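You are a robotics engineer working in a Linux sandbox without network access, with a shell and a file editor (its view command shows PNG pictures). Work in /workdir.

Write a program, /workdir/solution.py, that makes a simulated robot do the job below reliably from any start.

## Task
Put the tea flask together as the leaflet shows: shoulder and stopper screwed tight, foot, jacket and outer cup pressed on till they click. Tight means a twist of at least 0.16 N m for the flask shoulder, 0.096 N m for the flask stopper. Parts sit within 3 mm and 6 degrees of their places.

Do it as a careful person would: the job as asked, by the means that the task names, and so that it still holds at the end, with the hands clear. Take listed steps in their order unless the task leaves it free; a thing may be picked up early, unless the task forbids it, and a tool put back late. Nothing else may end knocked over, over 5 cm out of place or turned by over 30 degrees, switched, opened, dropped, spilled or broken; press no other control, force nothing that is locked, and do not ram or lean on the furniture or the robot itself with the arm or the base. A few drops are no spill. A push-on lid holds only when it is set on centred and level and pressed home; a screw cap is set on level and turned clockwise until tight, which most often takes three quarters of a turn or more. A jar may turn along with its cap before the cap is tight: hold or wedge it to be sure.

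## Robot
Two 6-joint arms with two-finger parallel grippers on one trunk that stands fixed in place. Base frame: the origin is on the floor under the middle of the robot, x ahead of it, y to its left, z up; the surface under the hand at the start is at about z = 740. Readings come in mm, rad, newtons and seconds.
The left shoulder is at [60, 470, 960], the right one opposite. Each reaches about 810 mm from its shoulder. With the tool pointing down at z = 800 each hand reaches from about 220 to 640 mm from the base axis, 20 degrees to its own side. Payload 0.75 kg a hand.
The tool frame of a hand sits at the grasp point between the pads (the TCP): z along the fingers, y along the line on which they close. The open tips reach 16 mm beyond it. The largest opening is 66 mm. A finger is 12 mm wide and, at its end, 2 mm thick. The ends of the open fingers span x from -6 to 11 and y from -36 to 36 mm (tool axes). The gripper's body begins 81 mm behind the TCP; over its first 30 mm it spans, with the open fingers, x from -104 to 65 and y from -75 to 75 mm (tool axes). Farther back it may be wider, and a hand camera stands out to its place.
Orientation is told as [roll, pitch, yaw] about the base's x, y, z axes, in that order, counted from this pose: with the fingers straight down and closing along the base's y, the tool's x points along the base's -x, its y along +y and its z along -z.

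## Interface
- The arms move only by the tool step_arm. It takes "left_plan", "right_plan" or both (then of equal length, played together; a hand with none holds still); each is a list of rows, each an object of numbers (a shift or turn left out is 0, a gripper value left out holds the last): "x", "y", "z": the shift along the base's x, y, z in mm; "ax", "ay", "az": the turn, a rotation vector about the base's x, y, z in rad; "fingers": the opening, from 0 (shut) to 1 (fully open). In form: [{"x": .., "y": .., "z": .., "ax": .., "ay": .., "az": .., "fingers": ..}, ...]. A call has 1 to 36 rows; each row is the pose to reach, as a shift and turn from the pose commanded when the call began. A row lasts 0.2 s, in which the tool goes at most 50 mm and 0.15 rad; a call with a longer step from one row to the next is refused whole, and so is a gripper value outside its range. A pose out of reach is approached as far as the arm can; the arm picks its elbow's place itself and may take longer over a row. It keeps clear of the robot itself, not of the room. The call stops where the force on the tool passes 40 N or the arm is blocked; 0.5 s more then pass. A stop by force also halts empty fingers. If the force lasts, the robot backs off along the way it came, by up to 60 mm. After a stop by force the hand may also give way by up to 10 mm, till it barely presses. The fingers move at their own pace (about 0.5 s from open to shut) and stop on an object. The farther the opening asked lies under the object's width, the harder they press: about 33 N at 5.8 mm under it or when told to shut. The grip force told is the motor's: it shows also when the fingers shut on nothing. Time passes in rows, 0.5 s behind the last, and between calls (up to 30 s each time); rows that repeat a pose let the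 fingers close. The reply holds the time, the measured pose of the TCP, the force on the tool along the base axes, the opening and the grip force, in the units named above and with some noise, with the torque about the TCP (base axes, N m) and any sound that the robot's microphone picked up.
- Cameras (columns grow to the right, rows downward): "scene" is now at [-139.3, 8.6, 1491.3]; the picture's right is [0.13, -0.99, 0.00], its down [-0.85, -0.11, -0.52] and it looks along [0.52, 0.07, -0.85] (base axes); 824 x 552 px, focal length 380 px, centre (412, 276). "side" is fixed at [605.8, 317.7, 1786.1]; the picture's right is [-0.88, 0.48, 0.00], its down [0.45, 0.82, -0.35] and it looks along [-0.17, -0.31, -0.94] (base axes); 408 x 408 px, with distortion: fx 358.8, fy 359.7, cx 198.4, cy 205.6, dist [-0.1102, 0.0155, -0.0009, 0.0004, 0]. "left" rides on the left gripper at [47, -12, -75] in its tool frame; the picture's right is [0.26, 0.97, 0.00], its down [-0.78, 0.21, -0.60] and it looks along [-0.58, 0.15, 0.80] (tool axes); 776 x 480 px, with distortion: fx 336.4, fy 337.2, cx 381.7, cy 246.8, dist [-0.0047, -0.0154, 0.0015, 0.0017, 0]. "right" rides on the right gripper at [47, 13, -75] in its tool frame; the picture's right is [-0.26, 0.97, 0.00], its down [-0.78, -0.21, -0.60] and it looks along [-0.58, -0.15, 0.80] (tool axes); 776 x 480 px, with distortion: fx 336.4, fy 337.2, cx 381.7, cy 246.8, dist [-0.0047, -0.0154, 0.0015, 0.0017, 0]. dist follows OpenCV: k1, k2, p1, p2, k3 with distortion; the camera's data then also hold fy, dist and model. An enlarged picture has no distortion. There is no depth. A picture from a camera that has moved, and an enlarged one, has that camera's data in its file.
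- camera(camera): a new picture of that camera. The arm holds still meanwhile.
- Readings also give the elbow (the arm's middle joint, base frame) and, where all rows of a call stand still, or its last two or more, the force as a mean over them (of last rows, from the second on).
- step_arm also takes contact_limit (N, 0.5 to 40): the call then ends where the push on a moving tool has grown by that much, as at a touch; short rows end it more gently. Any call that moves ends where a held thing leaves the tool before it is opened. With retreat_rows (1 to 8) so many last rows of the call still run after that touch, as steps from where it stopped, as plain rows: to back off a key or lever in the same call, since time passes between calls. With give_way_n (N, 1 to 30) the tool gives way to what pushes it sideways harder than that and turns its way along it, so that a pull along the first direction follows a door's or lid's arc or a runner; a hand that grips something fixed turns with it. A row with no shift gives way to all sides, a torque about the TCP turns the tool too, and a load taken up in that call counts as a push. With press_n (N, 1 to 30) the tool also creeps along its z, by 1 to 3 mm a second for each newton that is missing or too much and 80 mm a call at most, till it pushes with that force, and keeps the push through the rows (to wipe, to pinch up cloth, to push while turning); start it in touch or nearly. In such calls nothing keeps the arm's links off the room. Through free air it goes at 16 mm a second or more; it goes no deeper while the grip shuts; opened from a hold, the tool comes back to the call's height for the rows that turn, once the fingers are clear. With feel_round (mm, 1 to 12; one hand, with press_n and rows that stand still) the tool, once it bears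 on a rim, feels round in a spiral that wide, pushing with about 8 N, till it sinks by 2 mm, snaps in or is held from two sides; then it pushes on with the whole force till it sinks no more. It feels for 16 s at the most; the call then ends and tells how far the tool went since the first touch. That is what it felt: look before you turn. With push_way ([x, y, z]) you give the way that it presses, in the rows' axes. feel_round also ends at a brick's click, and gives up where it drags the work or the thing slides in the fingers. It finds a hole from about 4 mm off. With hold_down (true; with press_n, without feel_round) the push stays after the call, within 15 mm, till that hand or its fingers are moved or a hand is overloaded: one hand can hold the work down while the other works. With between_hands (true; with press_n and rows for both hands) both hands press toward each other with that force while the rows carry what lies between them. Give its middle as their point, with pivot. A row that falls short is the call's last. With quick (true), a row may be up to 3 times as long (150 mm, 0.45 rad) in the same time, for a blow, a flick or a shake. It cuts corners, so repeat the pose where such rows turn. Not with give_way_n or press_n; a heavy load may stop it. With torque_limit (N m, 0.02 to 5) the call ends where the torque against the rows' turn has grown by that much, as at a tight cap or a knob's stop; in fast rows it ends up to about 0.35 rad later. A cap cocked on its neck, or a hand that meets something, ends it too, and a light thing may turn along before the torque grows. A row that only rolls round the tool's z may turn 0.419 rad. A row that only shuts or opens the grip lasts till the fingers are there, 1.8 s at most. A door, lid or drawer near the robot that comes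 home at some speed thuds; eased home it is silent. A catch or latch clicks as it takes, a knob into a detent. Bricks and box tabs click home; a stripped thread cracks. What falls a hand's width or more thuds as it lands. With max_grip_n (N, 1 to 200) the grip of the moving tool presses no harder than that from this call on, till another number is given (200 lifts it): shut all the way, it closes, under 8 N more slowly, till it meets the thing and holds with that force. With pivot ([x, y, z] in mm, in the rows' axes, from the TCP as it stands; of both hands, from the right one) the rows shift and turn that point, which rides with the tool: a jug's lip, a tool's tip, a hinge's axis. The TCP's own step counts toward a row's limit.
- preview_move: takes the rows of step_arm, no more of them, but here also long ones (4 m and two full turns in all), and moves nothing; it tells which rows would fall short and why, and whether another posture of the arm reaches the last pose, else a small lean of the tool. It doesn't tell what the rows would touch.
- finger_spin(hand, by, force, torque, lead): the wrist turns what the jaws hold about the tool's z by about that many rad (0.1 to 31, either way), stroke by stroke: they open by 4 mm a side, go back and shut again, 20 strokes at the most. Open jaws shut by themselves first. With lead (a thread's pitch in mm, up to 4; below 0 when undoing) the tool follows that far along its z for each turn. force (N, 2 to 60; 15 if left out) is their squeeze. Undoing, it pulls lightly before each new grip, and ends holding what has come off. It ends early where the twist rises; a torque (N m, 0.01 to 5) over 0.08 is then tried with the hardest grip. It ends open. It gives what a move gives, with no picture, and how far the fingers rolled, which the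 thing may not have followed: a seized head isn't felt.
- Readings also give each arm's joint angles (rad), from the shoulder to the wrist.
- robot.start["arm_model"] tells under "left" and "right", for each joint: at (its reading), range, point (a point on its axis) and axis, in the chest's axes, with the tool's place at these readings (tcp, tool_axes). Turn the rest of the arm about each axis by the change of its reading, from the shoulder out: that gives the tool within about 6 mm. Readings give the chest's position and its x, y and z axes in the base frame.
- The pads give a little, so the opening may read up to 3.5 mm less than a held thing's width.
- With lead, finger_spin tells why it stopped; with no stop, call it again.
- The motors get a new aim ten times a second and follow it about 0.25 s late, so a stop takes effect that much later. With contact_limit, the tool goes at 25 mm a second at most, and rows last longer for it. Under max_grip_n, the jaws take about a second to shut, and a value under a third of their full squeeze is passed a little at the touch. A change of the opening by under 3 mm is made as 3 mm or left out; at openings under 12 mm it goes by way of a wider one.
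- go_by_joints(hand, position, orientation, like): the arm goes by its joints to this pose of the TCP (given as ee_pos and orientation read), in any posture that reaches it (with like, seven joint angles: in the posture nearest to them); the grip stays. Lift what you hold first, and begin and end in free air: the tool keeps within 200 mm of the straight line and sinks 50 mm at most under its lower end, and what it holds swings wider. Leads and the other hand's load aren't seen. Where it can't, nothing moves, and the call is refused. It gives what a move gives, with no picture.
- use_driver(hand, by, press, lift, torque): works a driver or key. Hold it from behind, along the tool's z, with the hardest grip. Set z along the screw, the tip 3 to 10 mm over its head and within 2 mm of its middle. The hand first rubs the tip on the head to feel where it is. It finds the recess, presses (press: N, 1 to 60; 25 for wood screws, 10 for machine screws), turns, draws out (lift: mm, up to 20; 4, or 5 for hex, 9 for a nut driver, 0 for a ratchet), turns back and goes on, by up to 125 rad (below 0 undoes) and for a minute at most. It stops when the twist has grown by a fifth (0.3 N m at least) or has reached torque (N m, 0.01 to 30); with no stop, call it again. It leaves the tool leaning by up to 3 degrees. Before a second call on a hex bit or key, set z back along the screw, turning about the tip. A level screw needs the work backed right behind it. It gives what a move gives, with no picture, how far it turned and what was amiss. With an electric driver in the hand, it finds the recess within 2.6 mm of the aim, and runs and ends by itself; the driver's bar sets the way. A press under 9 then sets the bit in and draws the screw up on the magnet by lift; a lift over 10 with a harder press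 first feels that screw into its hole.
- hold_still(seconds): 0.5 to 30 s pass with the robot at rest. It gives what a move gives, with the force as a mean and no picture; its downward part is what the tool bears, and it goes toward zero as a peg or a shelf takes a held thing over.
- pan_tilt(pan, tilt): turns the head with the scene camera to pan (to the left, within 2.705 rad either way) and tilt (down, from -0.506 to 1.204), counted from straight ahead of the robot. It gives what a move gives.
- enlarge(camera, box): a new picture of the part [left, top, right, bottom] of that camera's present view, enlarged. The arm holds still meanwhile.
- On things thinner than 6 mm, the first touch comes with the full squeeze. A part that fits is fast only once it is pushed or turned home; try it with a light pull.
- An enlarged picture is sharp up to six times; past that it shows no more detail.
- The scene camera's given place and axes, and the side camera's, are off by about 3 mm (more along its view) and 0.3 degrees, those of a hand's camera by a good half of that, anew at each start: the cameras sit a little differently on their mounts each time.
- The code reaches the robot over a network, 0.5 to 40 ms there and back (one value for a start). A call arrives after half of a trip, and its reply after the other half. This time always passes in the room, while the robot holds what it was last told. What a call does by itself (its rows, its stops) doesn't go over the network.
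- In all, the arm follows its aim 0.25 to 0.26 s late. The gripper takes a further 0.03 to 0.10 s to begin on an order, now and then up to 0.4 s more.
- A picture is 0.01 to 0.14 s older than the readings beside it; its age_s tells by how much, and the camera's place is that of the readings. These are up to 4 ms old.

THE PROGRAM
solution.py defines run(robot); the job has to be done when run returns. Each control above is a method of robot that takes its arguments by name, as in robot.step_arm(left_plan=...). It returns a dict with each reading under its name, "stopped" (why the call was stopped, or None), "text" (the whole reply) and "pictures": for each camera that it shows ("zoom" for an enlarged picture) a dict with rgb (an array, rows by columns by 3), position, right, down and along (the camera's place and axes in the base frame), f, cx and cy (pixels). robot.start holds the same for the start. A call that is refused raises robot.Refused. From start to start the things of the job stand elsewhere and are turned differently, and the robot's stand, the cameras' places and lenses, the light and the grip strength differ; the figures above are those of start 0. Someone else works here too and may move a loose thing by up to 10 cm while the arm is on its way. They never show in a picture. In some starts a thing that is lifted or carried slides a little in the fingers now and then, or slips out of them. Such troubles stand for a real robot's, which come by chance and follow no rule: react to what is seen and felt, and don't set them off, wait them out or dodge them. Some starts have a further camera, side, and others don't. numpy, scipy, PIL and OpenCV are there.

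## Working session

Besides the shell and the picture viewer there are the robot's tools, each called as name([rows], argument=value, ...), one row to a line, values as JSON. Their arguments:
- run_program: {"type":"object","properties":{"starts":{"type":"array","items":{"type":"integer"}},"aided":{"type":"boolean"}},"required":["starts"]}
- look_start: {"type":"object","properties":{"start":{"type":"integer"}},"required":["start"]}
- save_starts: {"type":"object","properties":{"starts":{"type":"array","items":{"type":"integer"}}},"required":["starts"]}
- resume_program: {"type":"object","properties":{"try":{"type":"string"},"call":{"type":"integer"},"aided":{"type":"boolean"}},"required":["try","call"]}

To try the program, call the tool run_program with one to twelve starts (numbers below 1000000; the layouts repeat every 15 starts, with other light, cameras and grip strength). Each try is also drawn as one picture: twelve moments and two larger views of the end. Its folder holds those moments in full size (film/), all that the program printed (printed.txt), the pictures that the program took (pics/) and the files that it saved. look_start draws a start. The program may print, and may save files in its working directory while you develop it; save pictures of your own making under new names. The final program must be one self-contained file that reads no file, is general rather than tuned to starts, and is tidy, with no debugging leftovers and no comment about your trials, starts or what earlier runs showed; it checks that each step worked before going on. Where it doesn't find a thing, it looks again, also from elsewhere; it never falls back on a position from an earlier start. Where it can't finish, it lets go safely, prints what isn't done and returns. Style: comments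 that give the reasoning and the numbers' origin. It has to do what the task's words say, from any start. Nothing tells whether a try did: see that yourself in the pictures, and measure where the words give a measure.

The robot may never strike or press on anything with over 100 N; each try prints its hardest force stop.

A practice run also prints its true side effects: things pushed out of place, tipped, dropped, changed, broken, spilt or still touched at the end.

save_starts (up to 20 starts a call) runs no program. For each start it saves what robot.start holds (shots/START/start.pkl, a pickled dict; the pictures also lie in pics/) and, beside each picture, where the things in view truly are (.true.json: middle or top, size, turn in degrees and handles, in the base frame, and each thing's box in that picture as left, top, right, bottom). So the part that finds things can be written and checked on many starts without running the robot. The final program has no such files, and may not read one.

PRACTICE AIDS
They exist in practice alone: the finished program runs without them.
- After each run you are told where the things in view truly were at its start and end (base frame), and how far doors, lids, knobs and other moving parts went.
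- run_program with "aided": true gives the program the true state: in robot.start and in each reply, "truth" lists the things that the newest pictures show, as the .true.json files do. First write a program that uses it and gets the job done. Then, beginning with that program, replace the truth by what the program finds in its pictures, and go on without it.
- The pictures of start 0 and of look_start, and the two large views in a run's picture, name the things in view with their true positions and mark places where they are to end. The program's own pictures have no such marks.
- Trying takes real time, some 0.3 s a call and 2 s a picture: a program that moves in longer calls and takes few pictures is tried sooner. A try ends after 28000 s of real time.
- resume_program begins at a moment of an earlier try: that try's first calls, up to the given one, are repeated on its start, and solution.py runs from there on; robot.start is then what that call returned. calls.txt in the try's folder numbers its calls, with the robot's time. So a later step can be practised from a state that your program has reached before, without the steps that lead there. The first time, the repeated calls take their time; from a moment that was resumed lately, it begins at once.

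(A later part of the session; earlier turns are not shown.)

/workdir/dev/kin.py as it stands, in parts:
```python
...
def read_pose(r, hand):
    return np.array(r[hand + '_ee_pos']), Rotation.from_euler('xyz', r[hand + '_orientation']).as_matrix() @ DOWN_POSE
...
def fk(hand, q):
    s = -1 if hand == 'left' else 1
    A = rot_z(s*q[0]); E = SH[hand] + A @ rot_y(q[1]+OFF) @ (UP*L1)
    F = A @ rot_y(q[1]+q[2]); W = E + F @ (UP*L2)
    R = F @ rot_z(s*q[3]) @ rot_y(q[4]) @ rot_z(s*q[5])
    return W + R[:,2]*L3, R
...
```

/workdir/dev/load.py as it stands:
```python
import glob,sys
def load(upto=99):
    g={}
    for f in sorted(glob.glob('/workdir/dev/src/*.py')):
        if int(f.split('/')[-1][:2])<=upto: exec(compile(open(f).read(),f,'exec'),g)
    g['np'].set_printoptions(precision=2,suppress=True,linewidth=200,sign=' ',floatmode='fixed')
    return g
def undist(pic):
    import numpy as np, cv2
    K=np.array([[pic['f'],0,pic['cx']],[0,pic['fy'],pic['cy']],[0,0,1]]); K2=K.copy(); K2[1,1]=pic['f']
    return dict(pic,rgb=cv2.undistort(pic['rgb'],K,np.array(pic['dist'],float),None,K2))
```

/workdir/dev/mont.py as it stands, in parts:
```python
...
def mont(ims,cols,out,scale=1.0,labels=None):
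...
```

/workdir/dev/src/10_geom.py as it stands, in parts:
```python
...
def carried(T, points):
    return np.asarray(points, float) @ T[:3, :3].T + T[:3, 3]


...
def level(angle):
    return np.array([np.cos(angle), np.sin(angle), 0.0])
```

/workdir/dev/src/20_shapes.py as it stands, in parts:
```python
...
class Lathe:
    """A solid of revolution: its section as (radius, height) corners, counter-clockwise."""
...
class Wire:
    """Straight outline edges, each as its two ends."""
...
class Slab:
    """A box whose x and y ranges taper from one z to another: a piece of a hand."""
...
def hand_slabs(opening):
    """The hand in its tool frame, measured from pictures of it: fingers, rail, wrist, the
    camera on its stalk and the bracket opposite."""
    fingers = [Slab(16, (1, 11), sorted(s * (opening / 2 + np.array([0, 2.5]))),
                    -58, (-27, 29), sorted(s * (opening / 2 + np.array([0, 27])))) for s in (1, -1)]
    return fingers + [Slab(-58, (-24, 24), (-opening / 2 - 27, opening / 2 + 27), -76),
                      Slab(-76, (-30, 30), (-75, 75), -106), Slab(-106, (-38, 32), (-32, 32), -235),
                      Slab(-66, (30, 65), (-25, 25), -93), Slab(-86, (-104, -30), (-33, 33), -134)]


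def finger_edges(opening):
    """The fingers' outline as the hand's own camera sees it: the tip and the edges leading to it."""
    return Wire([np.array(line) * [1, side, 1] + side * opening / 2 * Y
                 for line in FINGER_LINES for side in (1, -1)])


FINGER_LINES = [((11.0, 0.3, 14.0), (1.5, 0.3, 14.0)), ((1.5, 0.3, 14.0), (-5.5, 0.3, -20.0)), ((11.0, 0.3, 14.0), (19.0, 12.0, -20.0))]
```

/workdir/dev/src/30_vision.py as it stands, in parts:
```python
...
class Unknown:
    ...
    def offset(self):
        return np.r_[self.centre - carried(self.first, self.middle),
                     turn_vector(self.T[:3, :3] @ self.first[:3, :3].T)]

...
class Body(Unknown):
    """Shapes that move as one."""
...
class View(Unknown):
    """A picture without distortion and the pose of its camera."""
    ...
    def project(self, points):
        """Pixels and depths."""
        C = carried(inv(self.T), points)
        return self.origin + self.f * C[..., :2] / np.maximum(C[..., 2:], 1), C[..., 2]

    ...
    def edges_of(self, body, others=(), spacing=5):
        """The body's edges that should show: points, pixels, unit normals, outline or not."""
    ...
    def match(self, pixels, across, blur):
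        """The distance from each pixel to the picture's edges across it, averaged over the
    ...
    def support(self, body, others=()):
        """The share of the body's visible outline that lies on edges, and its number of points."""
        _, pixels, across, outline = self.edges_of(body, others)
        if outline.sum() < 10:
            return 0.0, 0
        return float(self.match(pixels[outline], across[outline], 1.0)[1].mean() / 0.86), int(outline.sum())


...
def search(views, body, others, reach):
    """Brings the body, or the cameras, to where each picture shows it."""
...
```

View /workdir/pics/leaf.png

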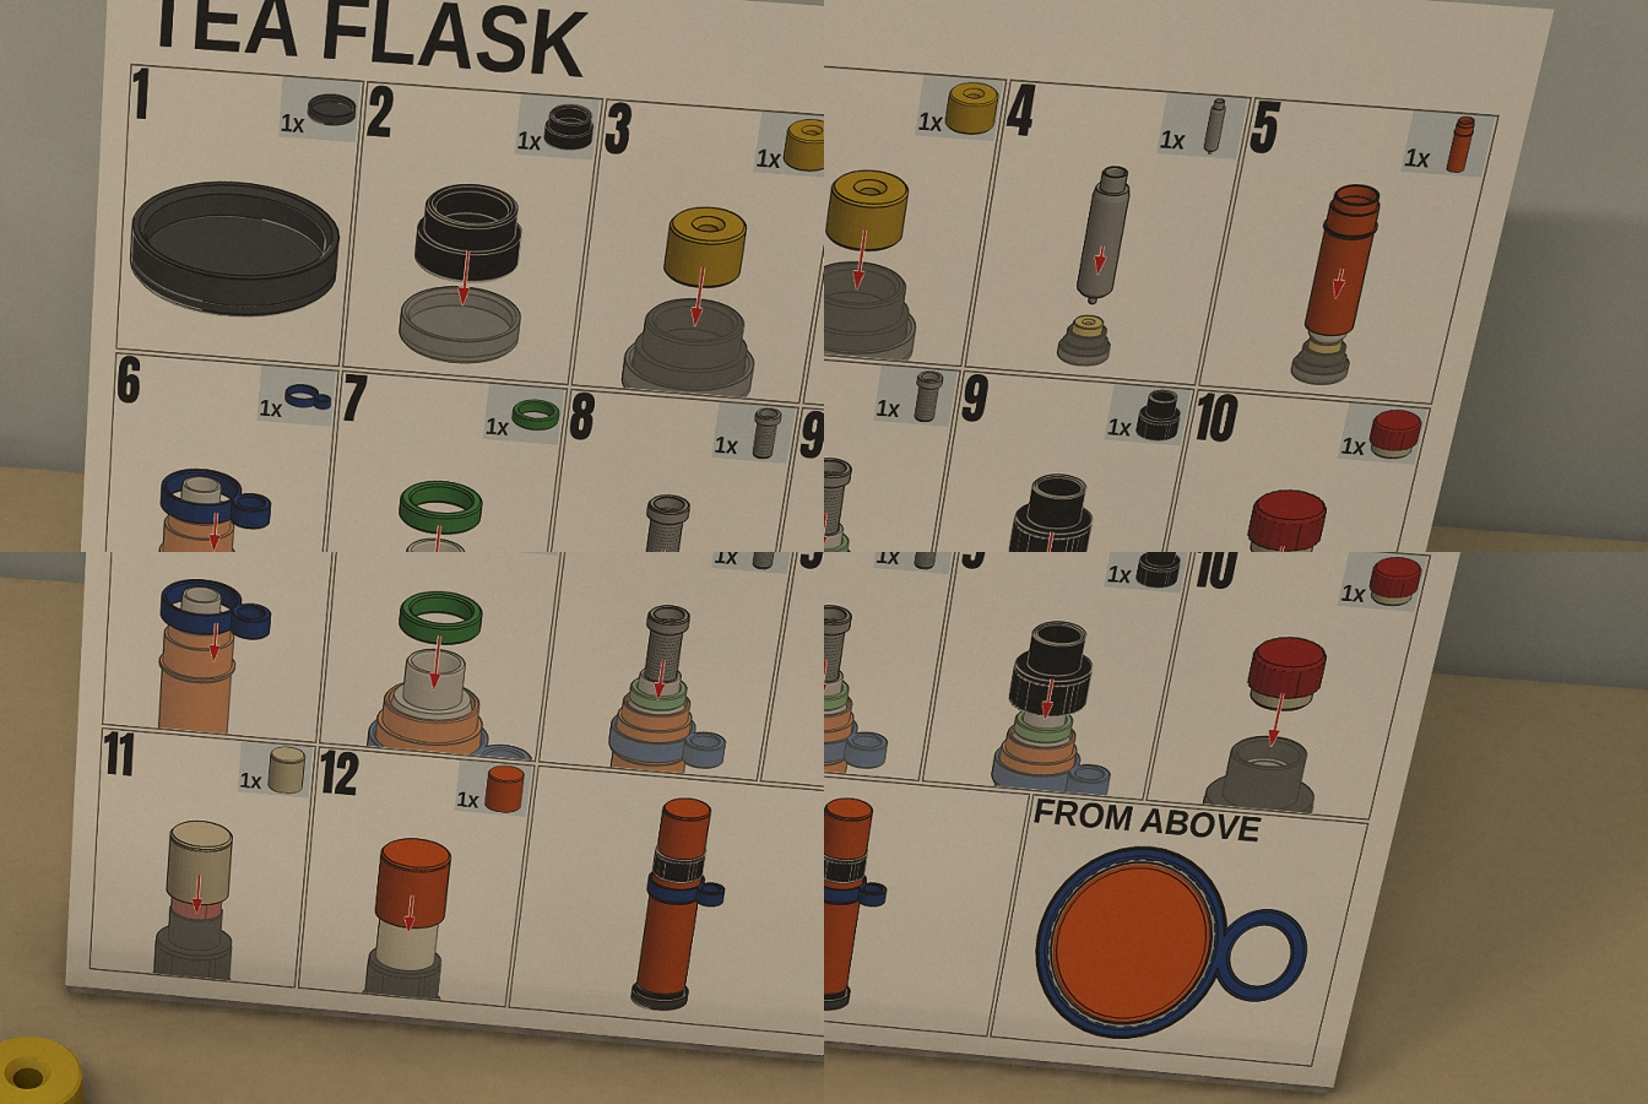

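View /workdir/pics/parts.png

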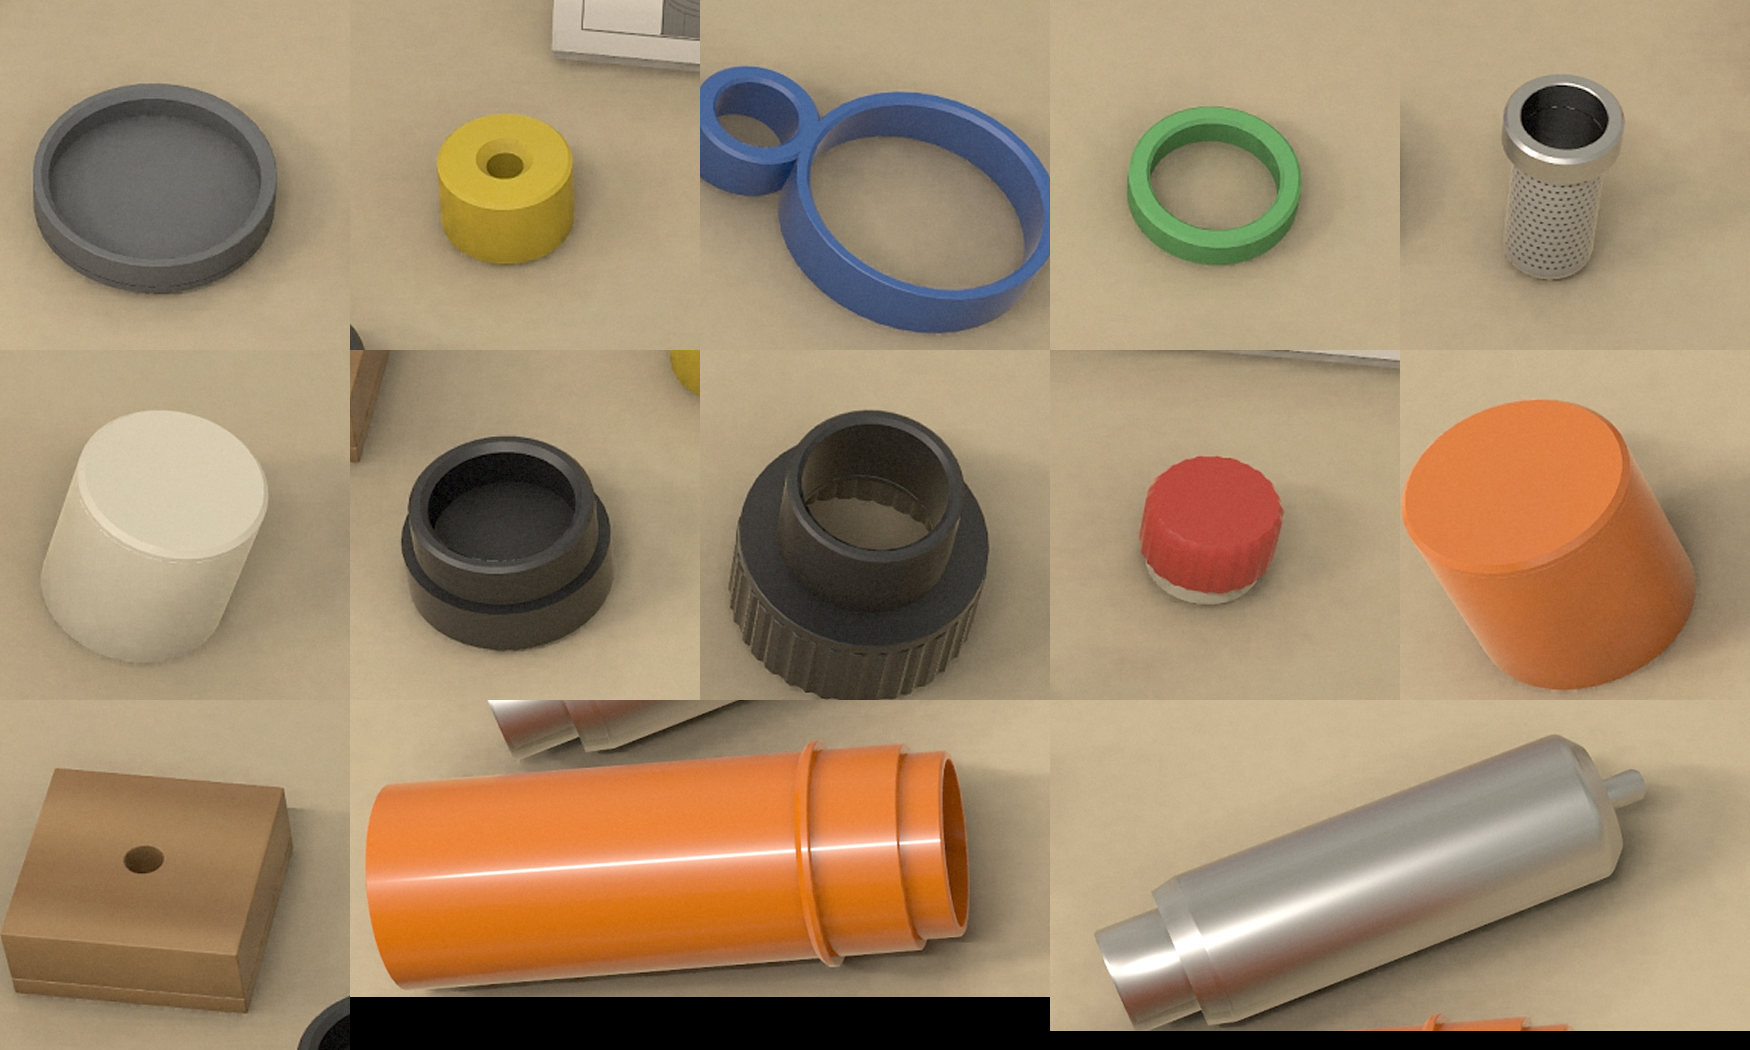

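View /workdir/pics/all_scene.png

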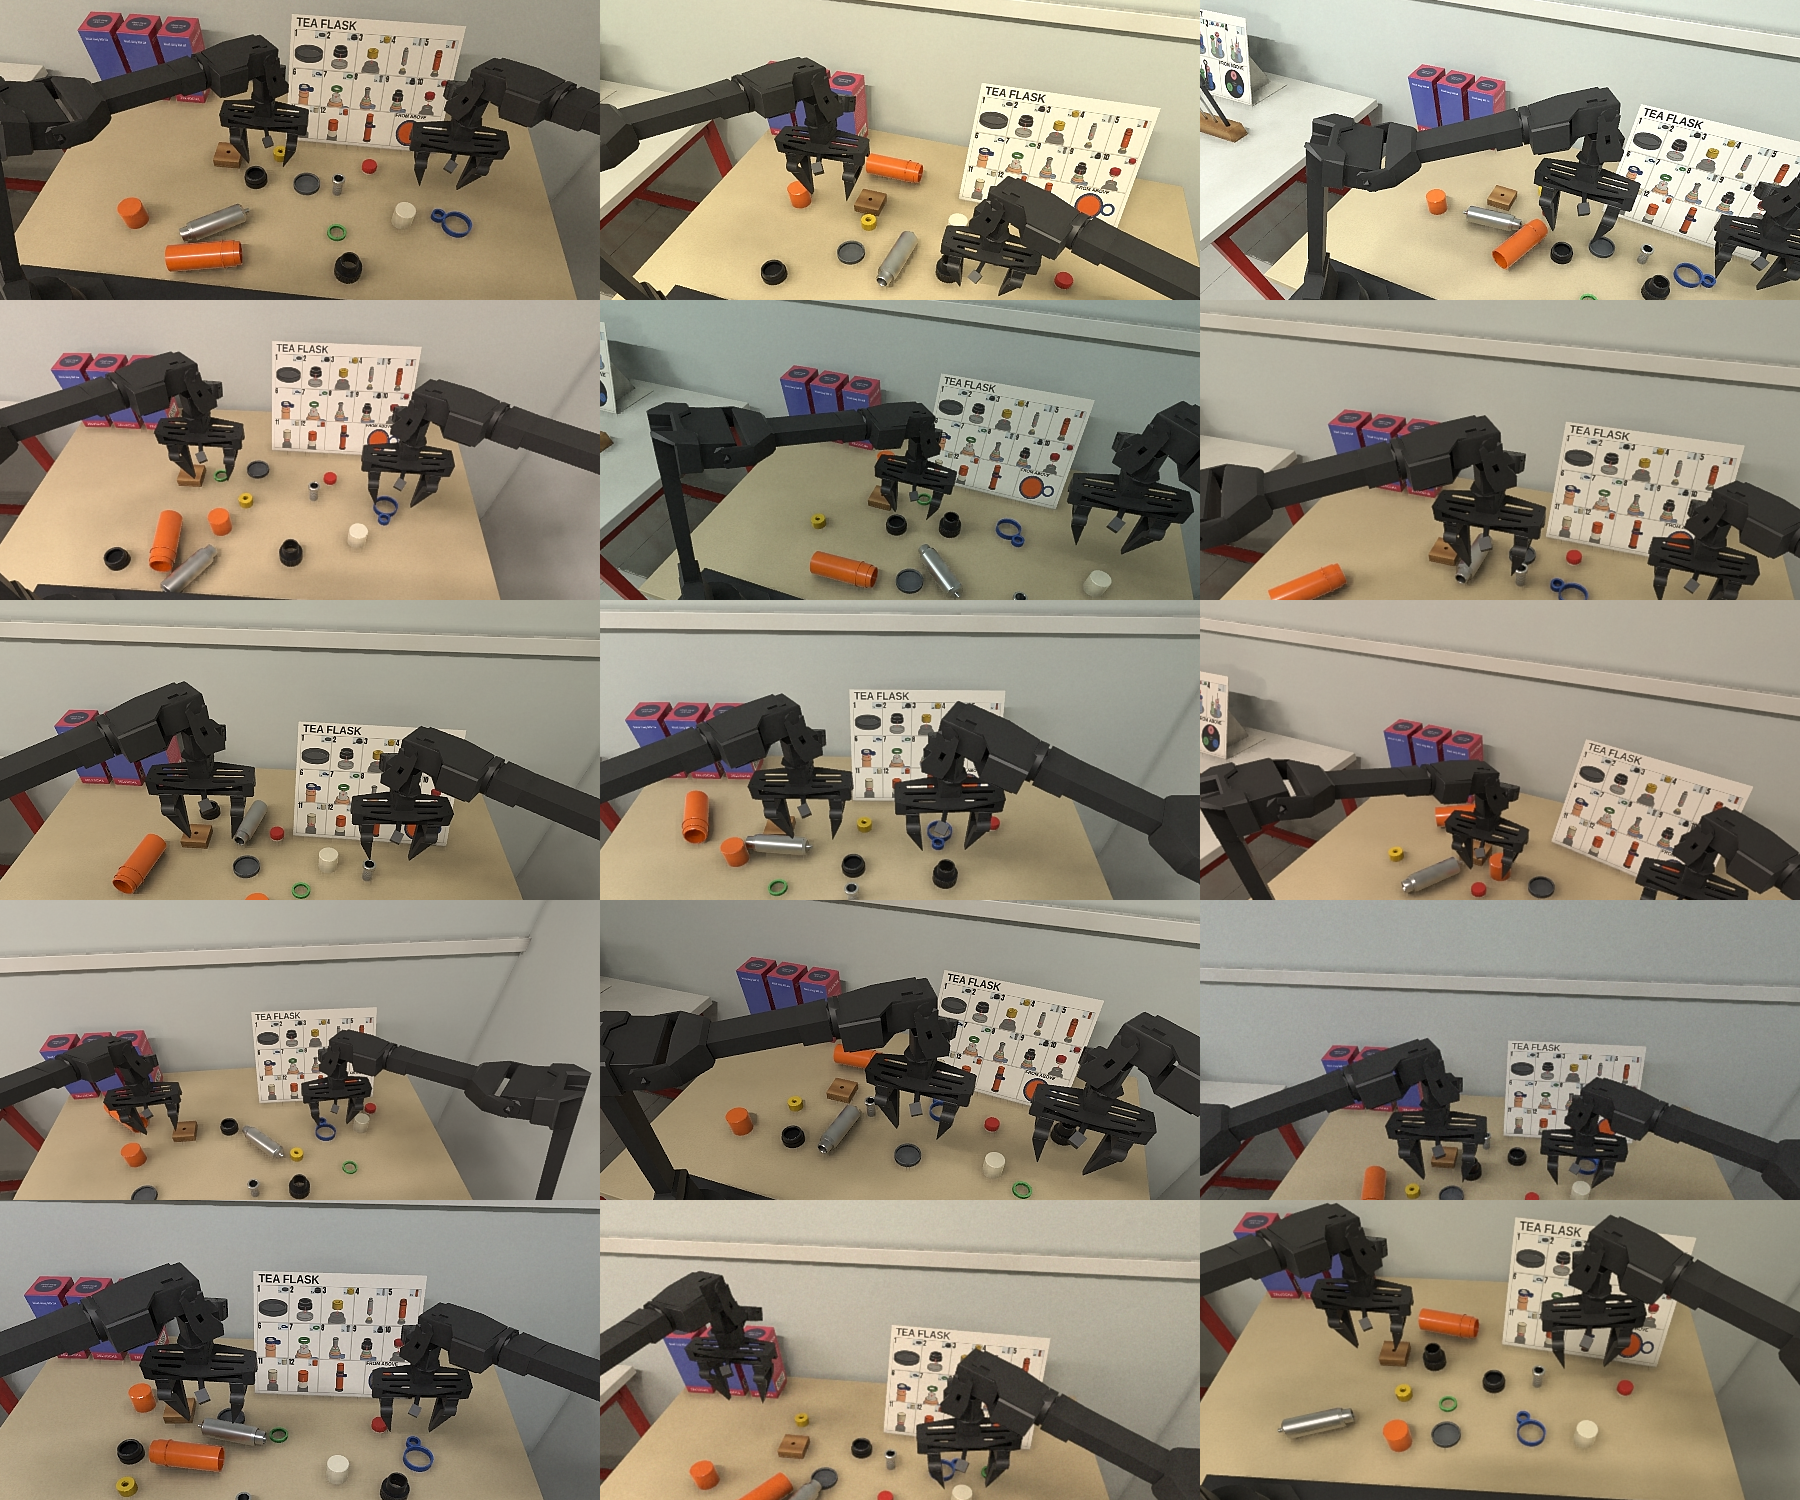

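```bash
cd /workdir/dev && cat > t8.py <<'E'
from load import *; G=load(30); globals().update(G)
import pickle,json,glob
import kin
for s in range(15):
    d=pickle.load(open(f'../shots/{s}/start.pkl','rb'))
    e=[]
    for h in ('left','right'):
        P,R=kin.read_pose(d,h); p,r=kin.fk(h,np.delete(d[h+'_joint angles'],2)); e.append(round(norm(P-p),1))
    T={}
    for f in glob.glob(f'../shots/{s}/pics/*.true.json'):
        for t in json.load(open(f))['things']: T[t['name']]=t
    print(s,e,'dist' in d['pictures']['scene'],' '.join(f"{k.split()[-1][:4] if 'cup' not in k else k[:3]}:{t['centre'][0]:.0f},{t['centre'][1]:.0f}" for k,t in sorted(T.items())))
truth,log=pickle.load(open('../runs/004_start0/log.pkl','rb'))
print(type(log),len(log)); 
for l in log[:16]: print({k:(type(v).__name__ if not isinstance(v,str) else v) for k,v in l.items()} if isinstance(l,dict) else [type(x).__name__ if not isinstance(x,str) else x for x in l])
E
python3 t8.py; cat t1.py | head -30
```

```text
0 [np.float64(0.4), np.float64(0.5)] False loop:457,-291 boot:537,70 foot:537,203 jack:277,268 shou:291,-50 stop:609,-89 inn:449,-174 bloc:610,290 cush:631,151 gask:393,-18 out:377,471 line:375,269 stra:522,-10
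1 [np.float64(0.2), np.float64(0.0)] False loop:319,-87 boot:431,326 foot:314,475 jack:747,315 shou:445,82 stop:494,-180 inn:582,92 bloc:610,340 cush:536,318 gask:619,-286 out:567,532 line:442,207 stra:513,-22
2 [np.float64(0.5), np.float64(0.4)] False loop:538,-223 boot:542,17 foot:475,110 jack:449,218 leaf:765,-167 shou:451,-136 stop:607,191 inn:264,64 cush:691,231 gask:359,5 out:503,505 line:507,330 stra:542,-91
3 [np.float64(0.7), np.float64(0.4)] False loop:512,-187 boot:654,194 foot:300,509 jack:352,389 shou:344,65 stop:620,-29 inn:407,-106 bloc:610,390 cush:519,210 gask:621,302 out:427,263 line:269,313 stra:551,16
4 [np.float64(0.5), np.float64(0.5)] False loop:601,-45 boot:354,171 foot:518,264 jack:316,329 shou:561,121 stop:275,-102 inn:489,-266 bloc:610,340 cush:458,477 gask:653,224 out:756,385 line:396,104 stra:365,-90
5 [np.float64(0.6), np.float64(0.4)] False loop:562,64 boot:657,200 foot:384,354 jack:389,643 shou:389,94 stop:675,69 inn:424,-81 cush:458,180 gask:539,-143 out:297,507 line:603,309 stra:566,180
6 [np.float64(0.7), np.float64(0.2)] False loop:305,26 boot:514,187 foot:718,329 jack:484,449 leaf:733,-135 shou:363,-233 stop:633,121 inn:538,-22 cush:349,252 gask:449,41 out:372,136 line:671,197 stra:506,-122
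7 [np.float64(0.9), np.float64(0.8)] False loop:595,-93 boot:261,274 foot:480,127 jack:628,568 shou:452,-101 stop:635,-241 inn:312,-147 cush:626,110 gask:415,304 out:508,428 line:538,321 stra:382,118
8 [np.float64(0.4), np.float64(0.6)] False loop:499,-112 boot:562,227 foot:693,362 jack:729,545 shou:502,28 stop:481,367 inn:364,178 bloc:610,440 cush:513,642 gask:431,285 out:570,347 line:477,497 stra:426,153
9 [np.float64(0.2), np.float64(0.6)] False loop:575,-171 boot:369,376 foot:614,145 jack:691,494 shou:346,-62 stop:648,-347 inn:573,-295 bloc:610,290 cush:471,-68 gask:409,-224 out:512,429 line:523,33 stra:348,65
10 [np.float64(0.6), np.float64(0.1)] False loop:634,148 boot:440,186 foot:402,492 jack:745,434 shou:632,-189 stop:605,-2 inn:463,-28 cush:516,545 gask:425,-106 out:397,646 line:464,382 stra:555,328
11 [np.float64(0.7), np.float64(0.5)] False loop:623,-208 boot:464,192 foot:631,18 jack:434,399 shou:560,149 stop:466,-32 inn:496,-164 cush:468,302 gask:389,-38 out:392,106 line:285,379 stra:677,119
12 [np.float64(0.6), np.float64(0.9)] False loop:518,-235 boot:607,221 foot:479,437 jack:461,294 shou:403,-173 stop:599,-152 inn:446,-48 cush:380,414 gask:560,95 out:650,457 line:547,209 stra:338,145
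13 [np.float64(1.0), np.float64(0.6)] False loop:580,-39 boot:508,278 foot:624,200 jack:401,407 shou:359,170 stop:453,109 inn:471,-76 bloc:610,390 cush:723,401 gask:581,-153 out:468,578 line:395,320 stra:574,111
14 [np.float64(0.4), np.float64(0.3)] False loop:391,-27 boot:360,167 foot:527,66 jack:715,205 leaf:740,-167 shou:594,229 stop:526,-267 inn:371,-158 bloc:610,340 cush:475,289 gask:453,175 out:337,273 line:362,474 stra:536,-45
<class 'list'> 73
{'tag': 'flask boot', 'cam': 'scene', 'pic': 'dict', 'cmd': 'dict'}
{'tag': 'liner cushion', 'cam': 'scene', 'pic': 'dict', 'cmd': 'dict'}
{'tag': 'steel liner', 'cam': 'scene', 'pic': 'dict', 'cmd': 'dict'}
{'tag': 'carry loop', 'cam': 'scene', 'pic': 'dict', 'cmd': 'dict'}
{'tag': 'neck gasket', 'cam': 'scene', 'pic': 'dict', 'cmd': 'dict'}
{'tag': 'tea strainer', 'cam': 'scene', 'pic': 'dict', 'cmd': 'dict'}
{'tag': 'inner cup', 'cam': 'scene', 'pic': 'dict', 'cmd': 'dict'}
{'tag': 'flask foot', 'cam': 'scene', 'pic': 'dict', 'cmd': 'dict'}
{'tag': 'flask jacket', 'cam': 'scene', 'pic': 'dict', 'cmd': 'dict'}
{'tag': 'flask shoulder', 'cam': 'scene', 'pic': 'dict', 'cmd': 'dict'}
{'tag': 'flask stopper', 'cam': 'scene', 'pic': 'dict', 'cmd': 'dict'}
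{'tag': 'outer cup', 'cam': 'scene', 'pic': 'dict', 'cmd': 'dict'}
{'tag': 'liner block', 'cam': 'scene', 'pic': 'dict', 'cmd': 'dict'}
{'tag': 'pose', 'cam': 'left', 'pic': 'dict', 'r': 'dict', 'cmd': 'dict'}
{'tag': 'hand', 'cam': 'scene', 'pic': 'dict', 'cmd': 'dict'}
{'tag': 'pose', 'cam': 'left', 'pic': 'dict', 'r': 'dict', 'cmd': 'dict'}
from fit0 import *; from prof0 import *; from mont import *
import pickle
np.set_printoptions(precision=2,suppress=True,linewidth=200)
truth,log=pickle.load(open('../runs/004_start0/log.pkl','rb'))
ims=[];N={}
for t in truth:
    nm=t['name']
    if nm not in PROF: continue
    v=View([l for l in log if l['tag']==nm][0]['pic']); prof=PROF[nm]; c=np.array(t['centre']); y=np.radians(t['yaw'])
    if t['tilt']:
        ax=np.array([np.sin(y),-np.cos(y),0]) if 0 else None
        best=None
        for k in range(4):
            R=rot_z(y+k*np.pi/2)@rot_y(np.radians(t['tilt'])); nd=Node(c-R[:,2]*prof[:,1].max()/2,R,[10,10,1],[.05,.05,.05])
            s,q=shift_search(v,prof,nd,30)
            if best is None or q>best[0]: best=(q,k,nd)
        nd=best[2]; print('k',best[1])
    else:
        if 'loop' in nm: c=c-15*np.array([np.cos(y),np.sin(y),0])
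        nd=Node([c[0],c[1],740],None,[10,10,0],0)
    s,q=shift_search(v,prof,nd,40)
    G=grad(v,np.array([nd.p]*2),np.eye(2)); nd.p[:2]+=np.linalg.solve(G[:,:2],s)
    res=fit([v],[(prof,nd)]); N[nm]=nd
    print(nm,s,round(q,2),nd.p-nd.p0,res[0][7].mean().round(2))
    im=draw(v,[(prof,nd)],2); u=(v.project(nd.p+nd.R[:,2]*prof[:,1].max()/2)[0]*2).astype(int)
    ims.append(im[u[1]-230:u[1]+230,u[0]-230:u[0]+230] if not t['tilt'] else im[u[1]-230:u[1]+230,u[0]-500:u[0]+500])
pickle.dump(N,open('N0.pkl','wb'))
a=[i for i in ims if i.shape[1]<500]; b=[cv2.resize(i,(920,460)) for i in ims if i.shape[1]>500]
mont([np.hstack(a[i:i+2]) for i in range(0,10,2)]+b,2,'a',0.9)
```

```bash
cd /workdir/dev && python3 - <<'E'
s=open('src/20_shapes.py').read()
a=s.index('def finger_edges')
s=s[:a]+'''def finger_edges(opening):
    """The fingers' outline as the hand's own camera sees it: the tip and the edges leading to it."""
    lines = np.array([((8.8, -0.2, 14.2), (-0.7, -0.4, 13.8)), ((0.0, -0.5, 15.3), (-11.7, 2.7, -17.4)),
                      ((8.5, 1.0, 15.7), (15.4, 14.9, -17.7))])
    return Wire([(line + opening / 2 * Y) * [1, side, 1] for line in lines for side in (1, -1)])
'''
s=s.replace("Slab(16, (1, 11),","Slab(15.5, (-0.5, 9),")
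open('src/20_shapes.py','w').write(s)
E
cat > src/25_parts.py <<'E'
# ------------------------------------------------------------------- parts


class Part:
    """A part of the flask. Its frame has the origin in the middle of its base and z up its axis.

    section  its outline, measured from enlarged pictures
    seat     the height of its base over the table in the finished flask
    gates    heights of its base, just short of an edge it has to pass, where it is lined up
    host     the part on which it is centred
    pinch    the point between the pads, how far that lies behind the fingertips, the width there
    squeeze  the grip force in N: low for rubber and foam, which would bulge
    push     the most force in N that it may take to go home
    twist    the torque in N m that makes it tight, if it is screwed on
    """

    def __init__(self, name, section, seat=0.0, gates=(), host=None, pinch=None, squeeze=200, push=6,
                 twist=0.0, click=False, eye=None):
        self.name, self.seat, self.gates, self.host = name, seat, gates, host
        self.shapes = [Lathe(section)] + ([eye] if eye else [])
        self.radius, self.height = self.shapes[0].radius, self.shapes[0].height
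        self.pinch, self.behind, self.width = pinch or (None, 0, 0)
        self.squeeze, self.push, self.twist, self.click = squeeze, push, twist, click
        self.long = self.height > 100
        self.T = None

    @property
    def centre(self):
        return carried(self.T, self.height / 2 * Z)

    @property
    def axis(self):
        return self.T[:3, 2]

    def body(self, shift=0.0, twist=0.0):
        return Body(self.shapes, self.T, shift, twist, self.height / 2 * Z)

    def skin(self):
        """Points on the cylinders that enclose it."""
        return np.array([shape.at + shape.radius * level(angle) + z * Z for shape in self.shapes
                         for z in np.linspace(0, shape.height, int(shape.height / 25) + 2)
                         for angle in np.arange(10) * np.pi / 5])

    def distances(self, points):
        """From the points to those cylinders."""
        P, found = carried(inv(self.T), points), []
        for shape in self.shapes:
            out = np.hypot(P[..., 0] - shape.at[0], P[..., 1] - shape.at[1]) - shape.radius
            over = np.abs(P[..., 2] - shape.height / 2) - shape.height / 2
            found.append(np.where((out > 0) & (over > 0), np.hypot(out, over), np.maximum(out, over)))
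        return np.min(found, 0)


def flask_parts():
    """In the leaflet's order. Push fits take up to 25 N, so 32 N may be used on them."""
    return [
        # The boot is wider than the hand opens: it is pinched by its wall.
        Part('boot', [(0, 0), (33.7, 0), (34.5, .8), (34.5, 12.2), (33.7, 13), (31, 13), (30, 12), (30, 3), (0, 3)],
             pinch=((0, 32.2, 9.5), 4, 4.5)),
        Part('foot', [(0, 0), (28.7, 0), (29.5, .8), (29.5, 16), (26.3, 16), (26.3, 28.5), (24.8, 30), (22, 30),
                      (20.8, 28.8), (20.8, 16), (0, 16)],
             3, (16,), 'boot', ((0, 0, 24), 6, 52.6), push=32, click=True),
        Part('cushion', [(0, 0), (19, 0), (19.8, .8), (19.8, 23.2), (19, 24), (8.5, 24), (5.3, 20.5), (5.3, 3), (0, 3)],
             19, (36,), 'foot', ((0, 0, 20), 4, 39.6), squeeze=12),
        Part('liner', [(0, 0), (4.5, 0), (4.5, 13), (17, 13), (23.3, 19), (23.3, 143), (20, 150), (16.5, 150),
                       (16.5, 170), (14, 170), (14, 25), (0, 25)],
             30, (46,), 'cushion', ((0, 0, 88), 12, 46.6)),
        Part('jacket', [(27, 0), (29.3, 0), (29.3, 118), (32.5, 119), (32.5, 121), (29.3, 122), (29.3, 146),
                        (26, 146), (26, 158), (24.5, 158), (24.5, 144), (27, 144)],
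             19, (204, 184, 140, 100, 62, 37), 'liner', ((0, 0, 92), 12, 58.6), push=32, click=True),
        # So is the loop: it is taken by its eye.
        Part('loop', [(30, 0), (33.2, 0), (34, .8), (34, 15.2), (33.2, 16), (31, 16), (30, 15)],
             141, (181, 168), 'jacket', ((48, 0, 9), 6, 32),
             eye=Lathe([(11.5, 0), (15.2, 0), (16, .8), (16, 15.2), (15.2, 16), (11.5, 16)], (48, 0, 0))),
        Part('gasket', [(17.2, 0), (21.7, 0), (22.5, .8), (22.5, 9.2), (21.7, 10), (17.2, 10)],
             180, (203,), 'liner', ((0, 0, 6), 3.5, 45), squeeze=6),
        Part('strainer', [(0, 0), (11.5, 0), (12.8, 1.5), (12.8, 46), (16.4, 46), (16.4, 53), (15.4, 54),
                          (11.8, 54), (11.8, 2), (0, 2)],
             154, (203, 180), 'liner', ((0, 0, 50.5), 3.5, 32.8), squeeze=15),
        Part('shoulder', [(26.5, 0), (29.7, 0), (29.7, 30), (20.5, 30), (20.5, 53), (19.5, 54), (17.5, 54),
                          (16.5, 53), (16.5, 26), (26.5, 26)],
             165, (193, 180), 'jacket', ((0, 0, 43), 10, 41), twist=0.16),
        Part('stopper', [(0, 0), (14.5, 0), (15.8, 1.3), (15.8, 10), (19.3, 10), (19.3, 25), (18.3, 26), (0, 26)],
             209, (222,), 'shoulder', ((0, 0, 18), 6.5, 38.6), twist=0.096),
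        Part('inner cup', [(22, 0), (24.5, 0), (24.5, 45.5), (23, 47), (0, 47), (0, 44), (22, 44)],
             195, (238, 222), 'shoulder', ((0, 0, 37), 10, 49), squeeze=15),
        Part('outer cup', [(26, 0), (28.5, 0), (28.5, 50.5), (27, 52), (0, 52), (0, 49), (26, 49)],
             195, (245, 220), 'inner cup', ((0, 0, 40), 12, 57), push=32, click=True)]

E
cat > dbg.py <<'E'
import numpy as np, cv2
def overlay(view,bodies,others=(),scale=1,g=0.7):
    im=np.clip((view.rgb/255.)**g*260,0,255).astype('uint8')
    if scale!=1: im=cv2.resize(im,None,fx=scale,fy=scale,interpolation=cv2.INTER_CUBIC)
    cols=[(0,255,0),(255,0,255),(0,255,255),(255,255,0)]
    for i,b in enumerate(bodies):
        _,px,_,o=view.edges_of(b,[*bodies,*others])
        for (u,v) in ((px+.5)*scale).astype(int): im[v,u]=cols[i%4]; im[max(v-1,0),u]=cols[i%4]; im[v,max(u-1,0)]=cols[i%4]
    return im
TRUE={'boot':'flask boot','foot':'flask foot','cushion':'liner cushion','liner':'steel liner','jacket':'flask jacket','loop':'carry loop','gasket':'neck gasket','strainer':'tea strainer','shoulder':'flask shoulder','stopper':'flask stopper','inner cup':'inner cup','outer cup':'outer cup','block':'liner block'}
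def true_pose(t,height):
    from scipy.spatial.transform import Rotation
    c=np.array(t['centre'],float); y=np.radians(t['yaw']); T=np.eye(4); n=t['name']
    if t['tilt']>45:
        R=Rotation.from_euler('ZY',[y+(1.5*np.pi if 'liner' in n else np.pi),np.radians(t['tilt'])]).as_matrix()
    else: R=Rotation.from_euler('z',y).as_matrix()
    if 'loop' in n: c=c-15*R[:,0]
    T[:3,:3]=R; T[:3,3]=c-R[:,2]*height/2
    if t['tilt']<=45: T[2,3]=740
    return T
E
cat > t9.py <<'E'
from load import *; G=load(30); globals().update(G)
import pickle
from dbg import *; from mont import mont
from scipy.optimize import minimize
truth,log=pickle.load(open('../runs/004_start0/log.pkl','rb'))
ims=[]
for p in flask_parts():
    t=[t for t in truth if t['name']==TRUE[p.name]][0]; p.T=true_pose(t,p.height)
    v=View([l for l in log if l['tag']==t['name']][0]['pic'])
    b=p.body((10,10,0),(0,0,.1 if p.long or p.name=='loop' else 0))
    search([v],b,[],25); fit([v],[b]); print(p.name,b.offset(),v.support(b))
    if p.name=='loop':
        def sc(x):
            c,ro,ri=x; b.shapes=[p.shapes[0],Lathe([(ri,0),(ro-.8,0),(ro,.8),(ro,15.2),(ro-.8,16),(ri+.8,16),(ri,15.2)],(c,0,0))]
            e=Body(b.shapes[1:],b.T); _,px,ac,o=v.edges_of(e,[b]); return -v.match(px,ac,1.0)[1].mean()
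        r=max(((-sc((c,ro,ri)),c,ro,ri) for c in np.arange(46,51,.5) for ro in np.arange(14,18,.5) for ri in np.arange(9.5,13,.5))); print(r); sc(r[1:])
    im=overlay(v,[b],scale=2); u=(v.project(b.centre)[0]*2).astype(int)
    if p.name in('loop',): ims.append(im[u[1]-250:u[1]+200,u[0]-350:u[0]+250])
mont(ims,1,'a')
E
python3 t9.py
```

```text
boot [-3.53  5.91  0.00  0.00 -0.00  0.00] (0.8396314127318601, 174)
foot [-4.23  6.37 -0.00  0.00 -0.00  0.00] (0.9414699724390436, 170)
cushion [-4.09  7.00 -0.00 -0.00  0.00  0.00] (1.0018920626573617, 97)
liner [-5.06  5.24 -0.00  0.00  0.00 -0.00] (0.920346432197816, 331)
jacket [-4.63  5.14  0.00  0.00  0.00  0.02] (0.8883426592495686, 411)
loop [-2.01  5.31  0.00 -0.00 -0.00  0.00] (0.9121745739443309, 312)
(np.float64(0.8230179874710104), np.float64(47.5), np.float64(16.5), np.float64(11.5))
gasket [-3.13  4.80  0.00 -0.00 -0.00 -0.00] (0.9689486898482743, 146)
strainer [-3.19  5.47  0.00  0.00  0.00 -0.00] (0.9184976190309461, 139)
shoulder [-3.66  4.61  0.00  0.00 -0.00  0.00] (0.791977060091509, 269)
stopper [-4.02  6.37  0.00  0.00 -0.00  0.00] (0.9704460857167773, 99)
inner cup [-2.50  5.69 -0.00  0.00  0.00  0.00] (0.9353310535561198, 137)
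outer cup [-6.32  6.10 -0.00  0.00  0.00  0.00] (0.9643174315569989, 158)
```

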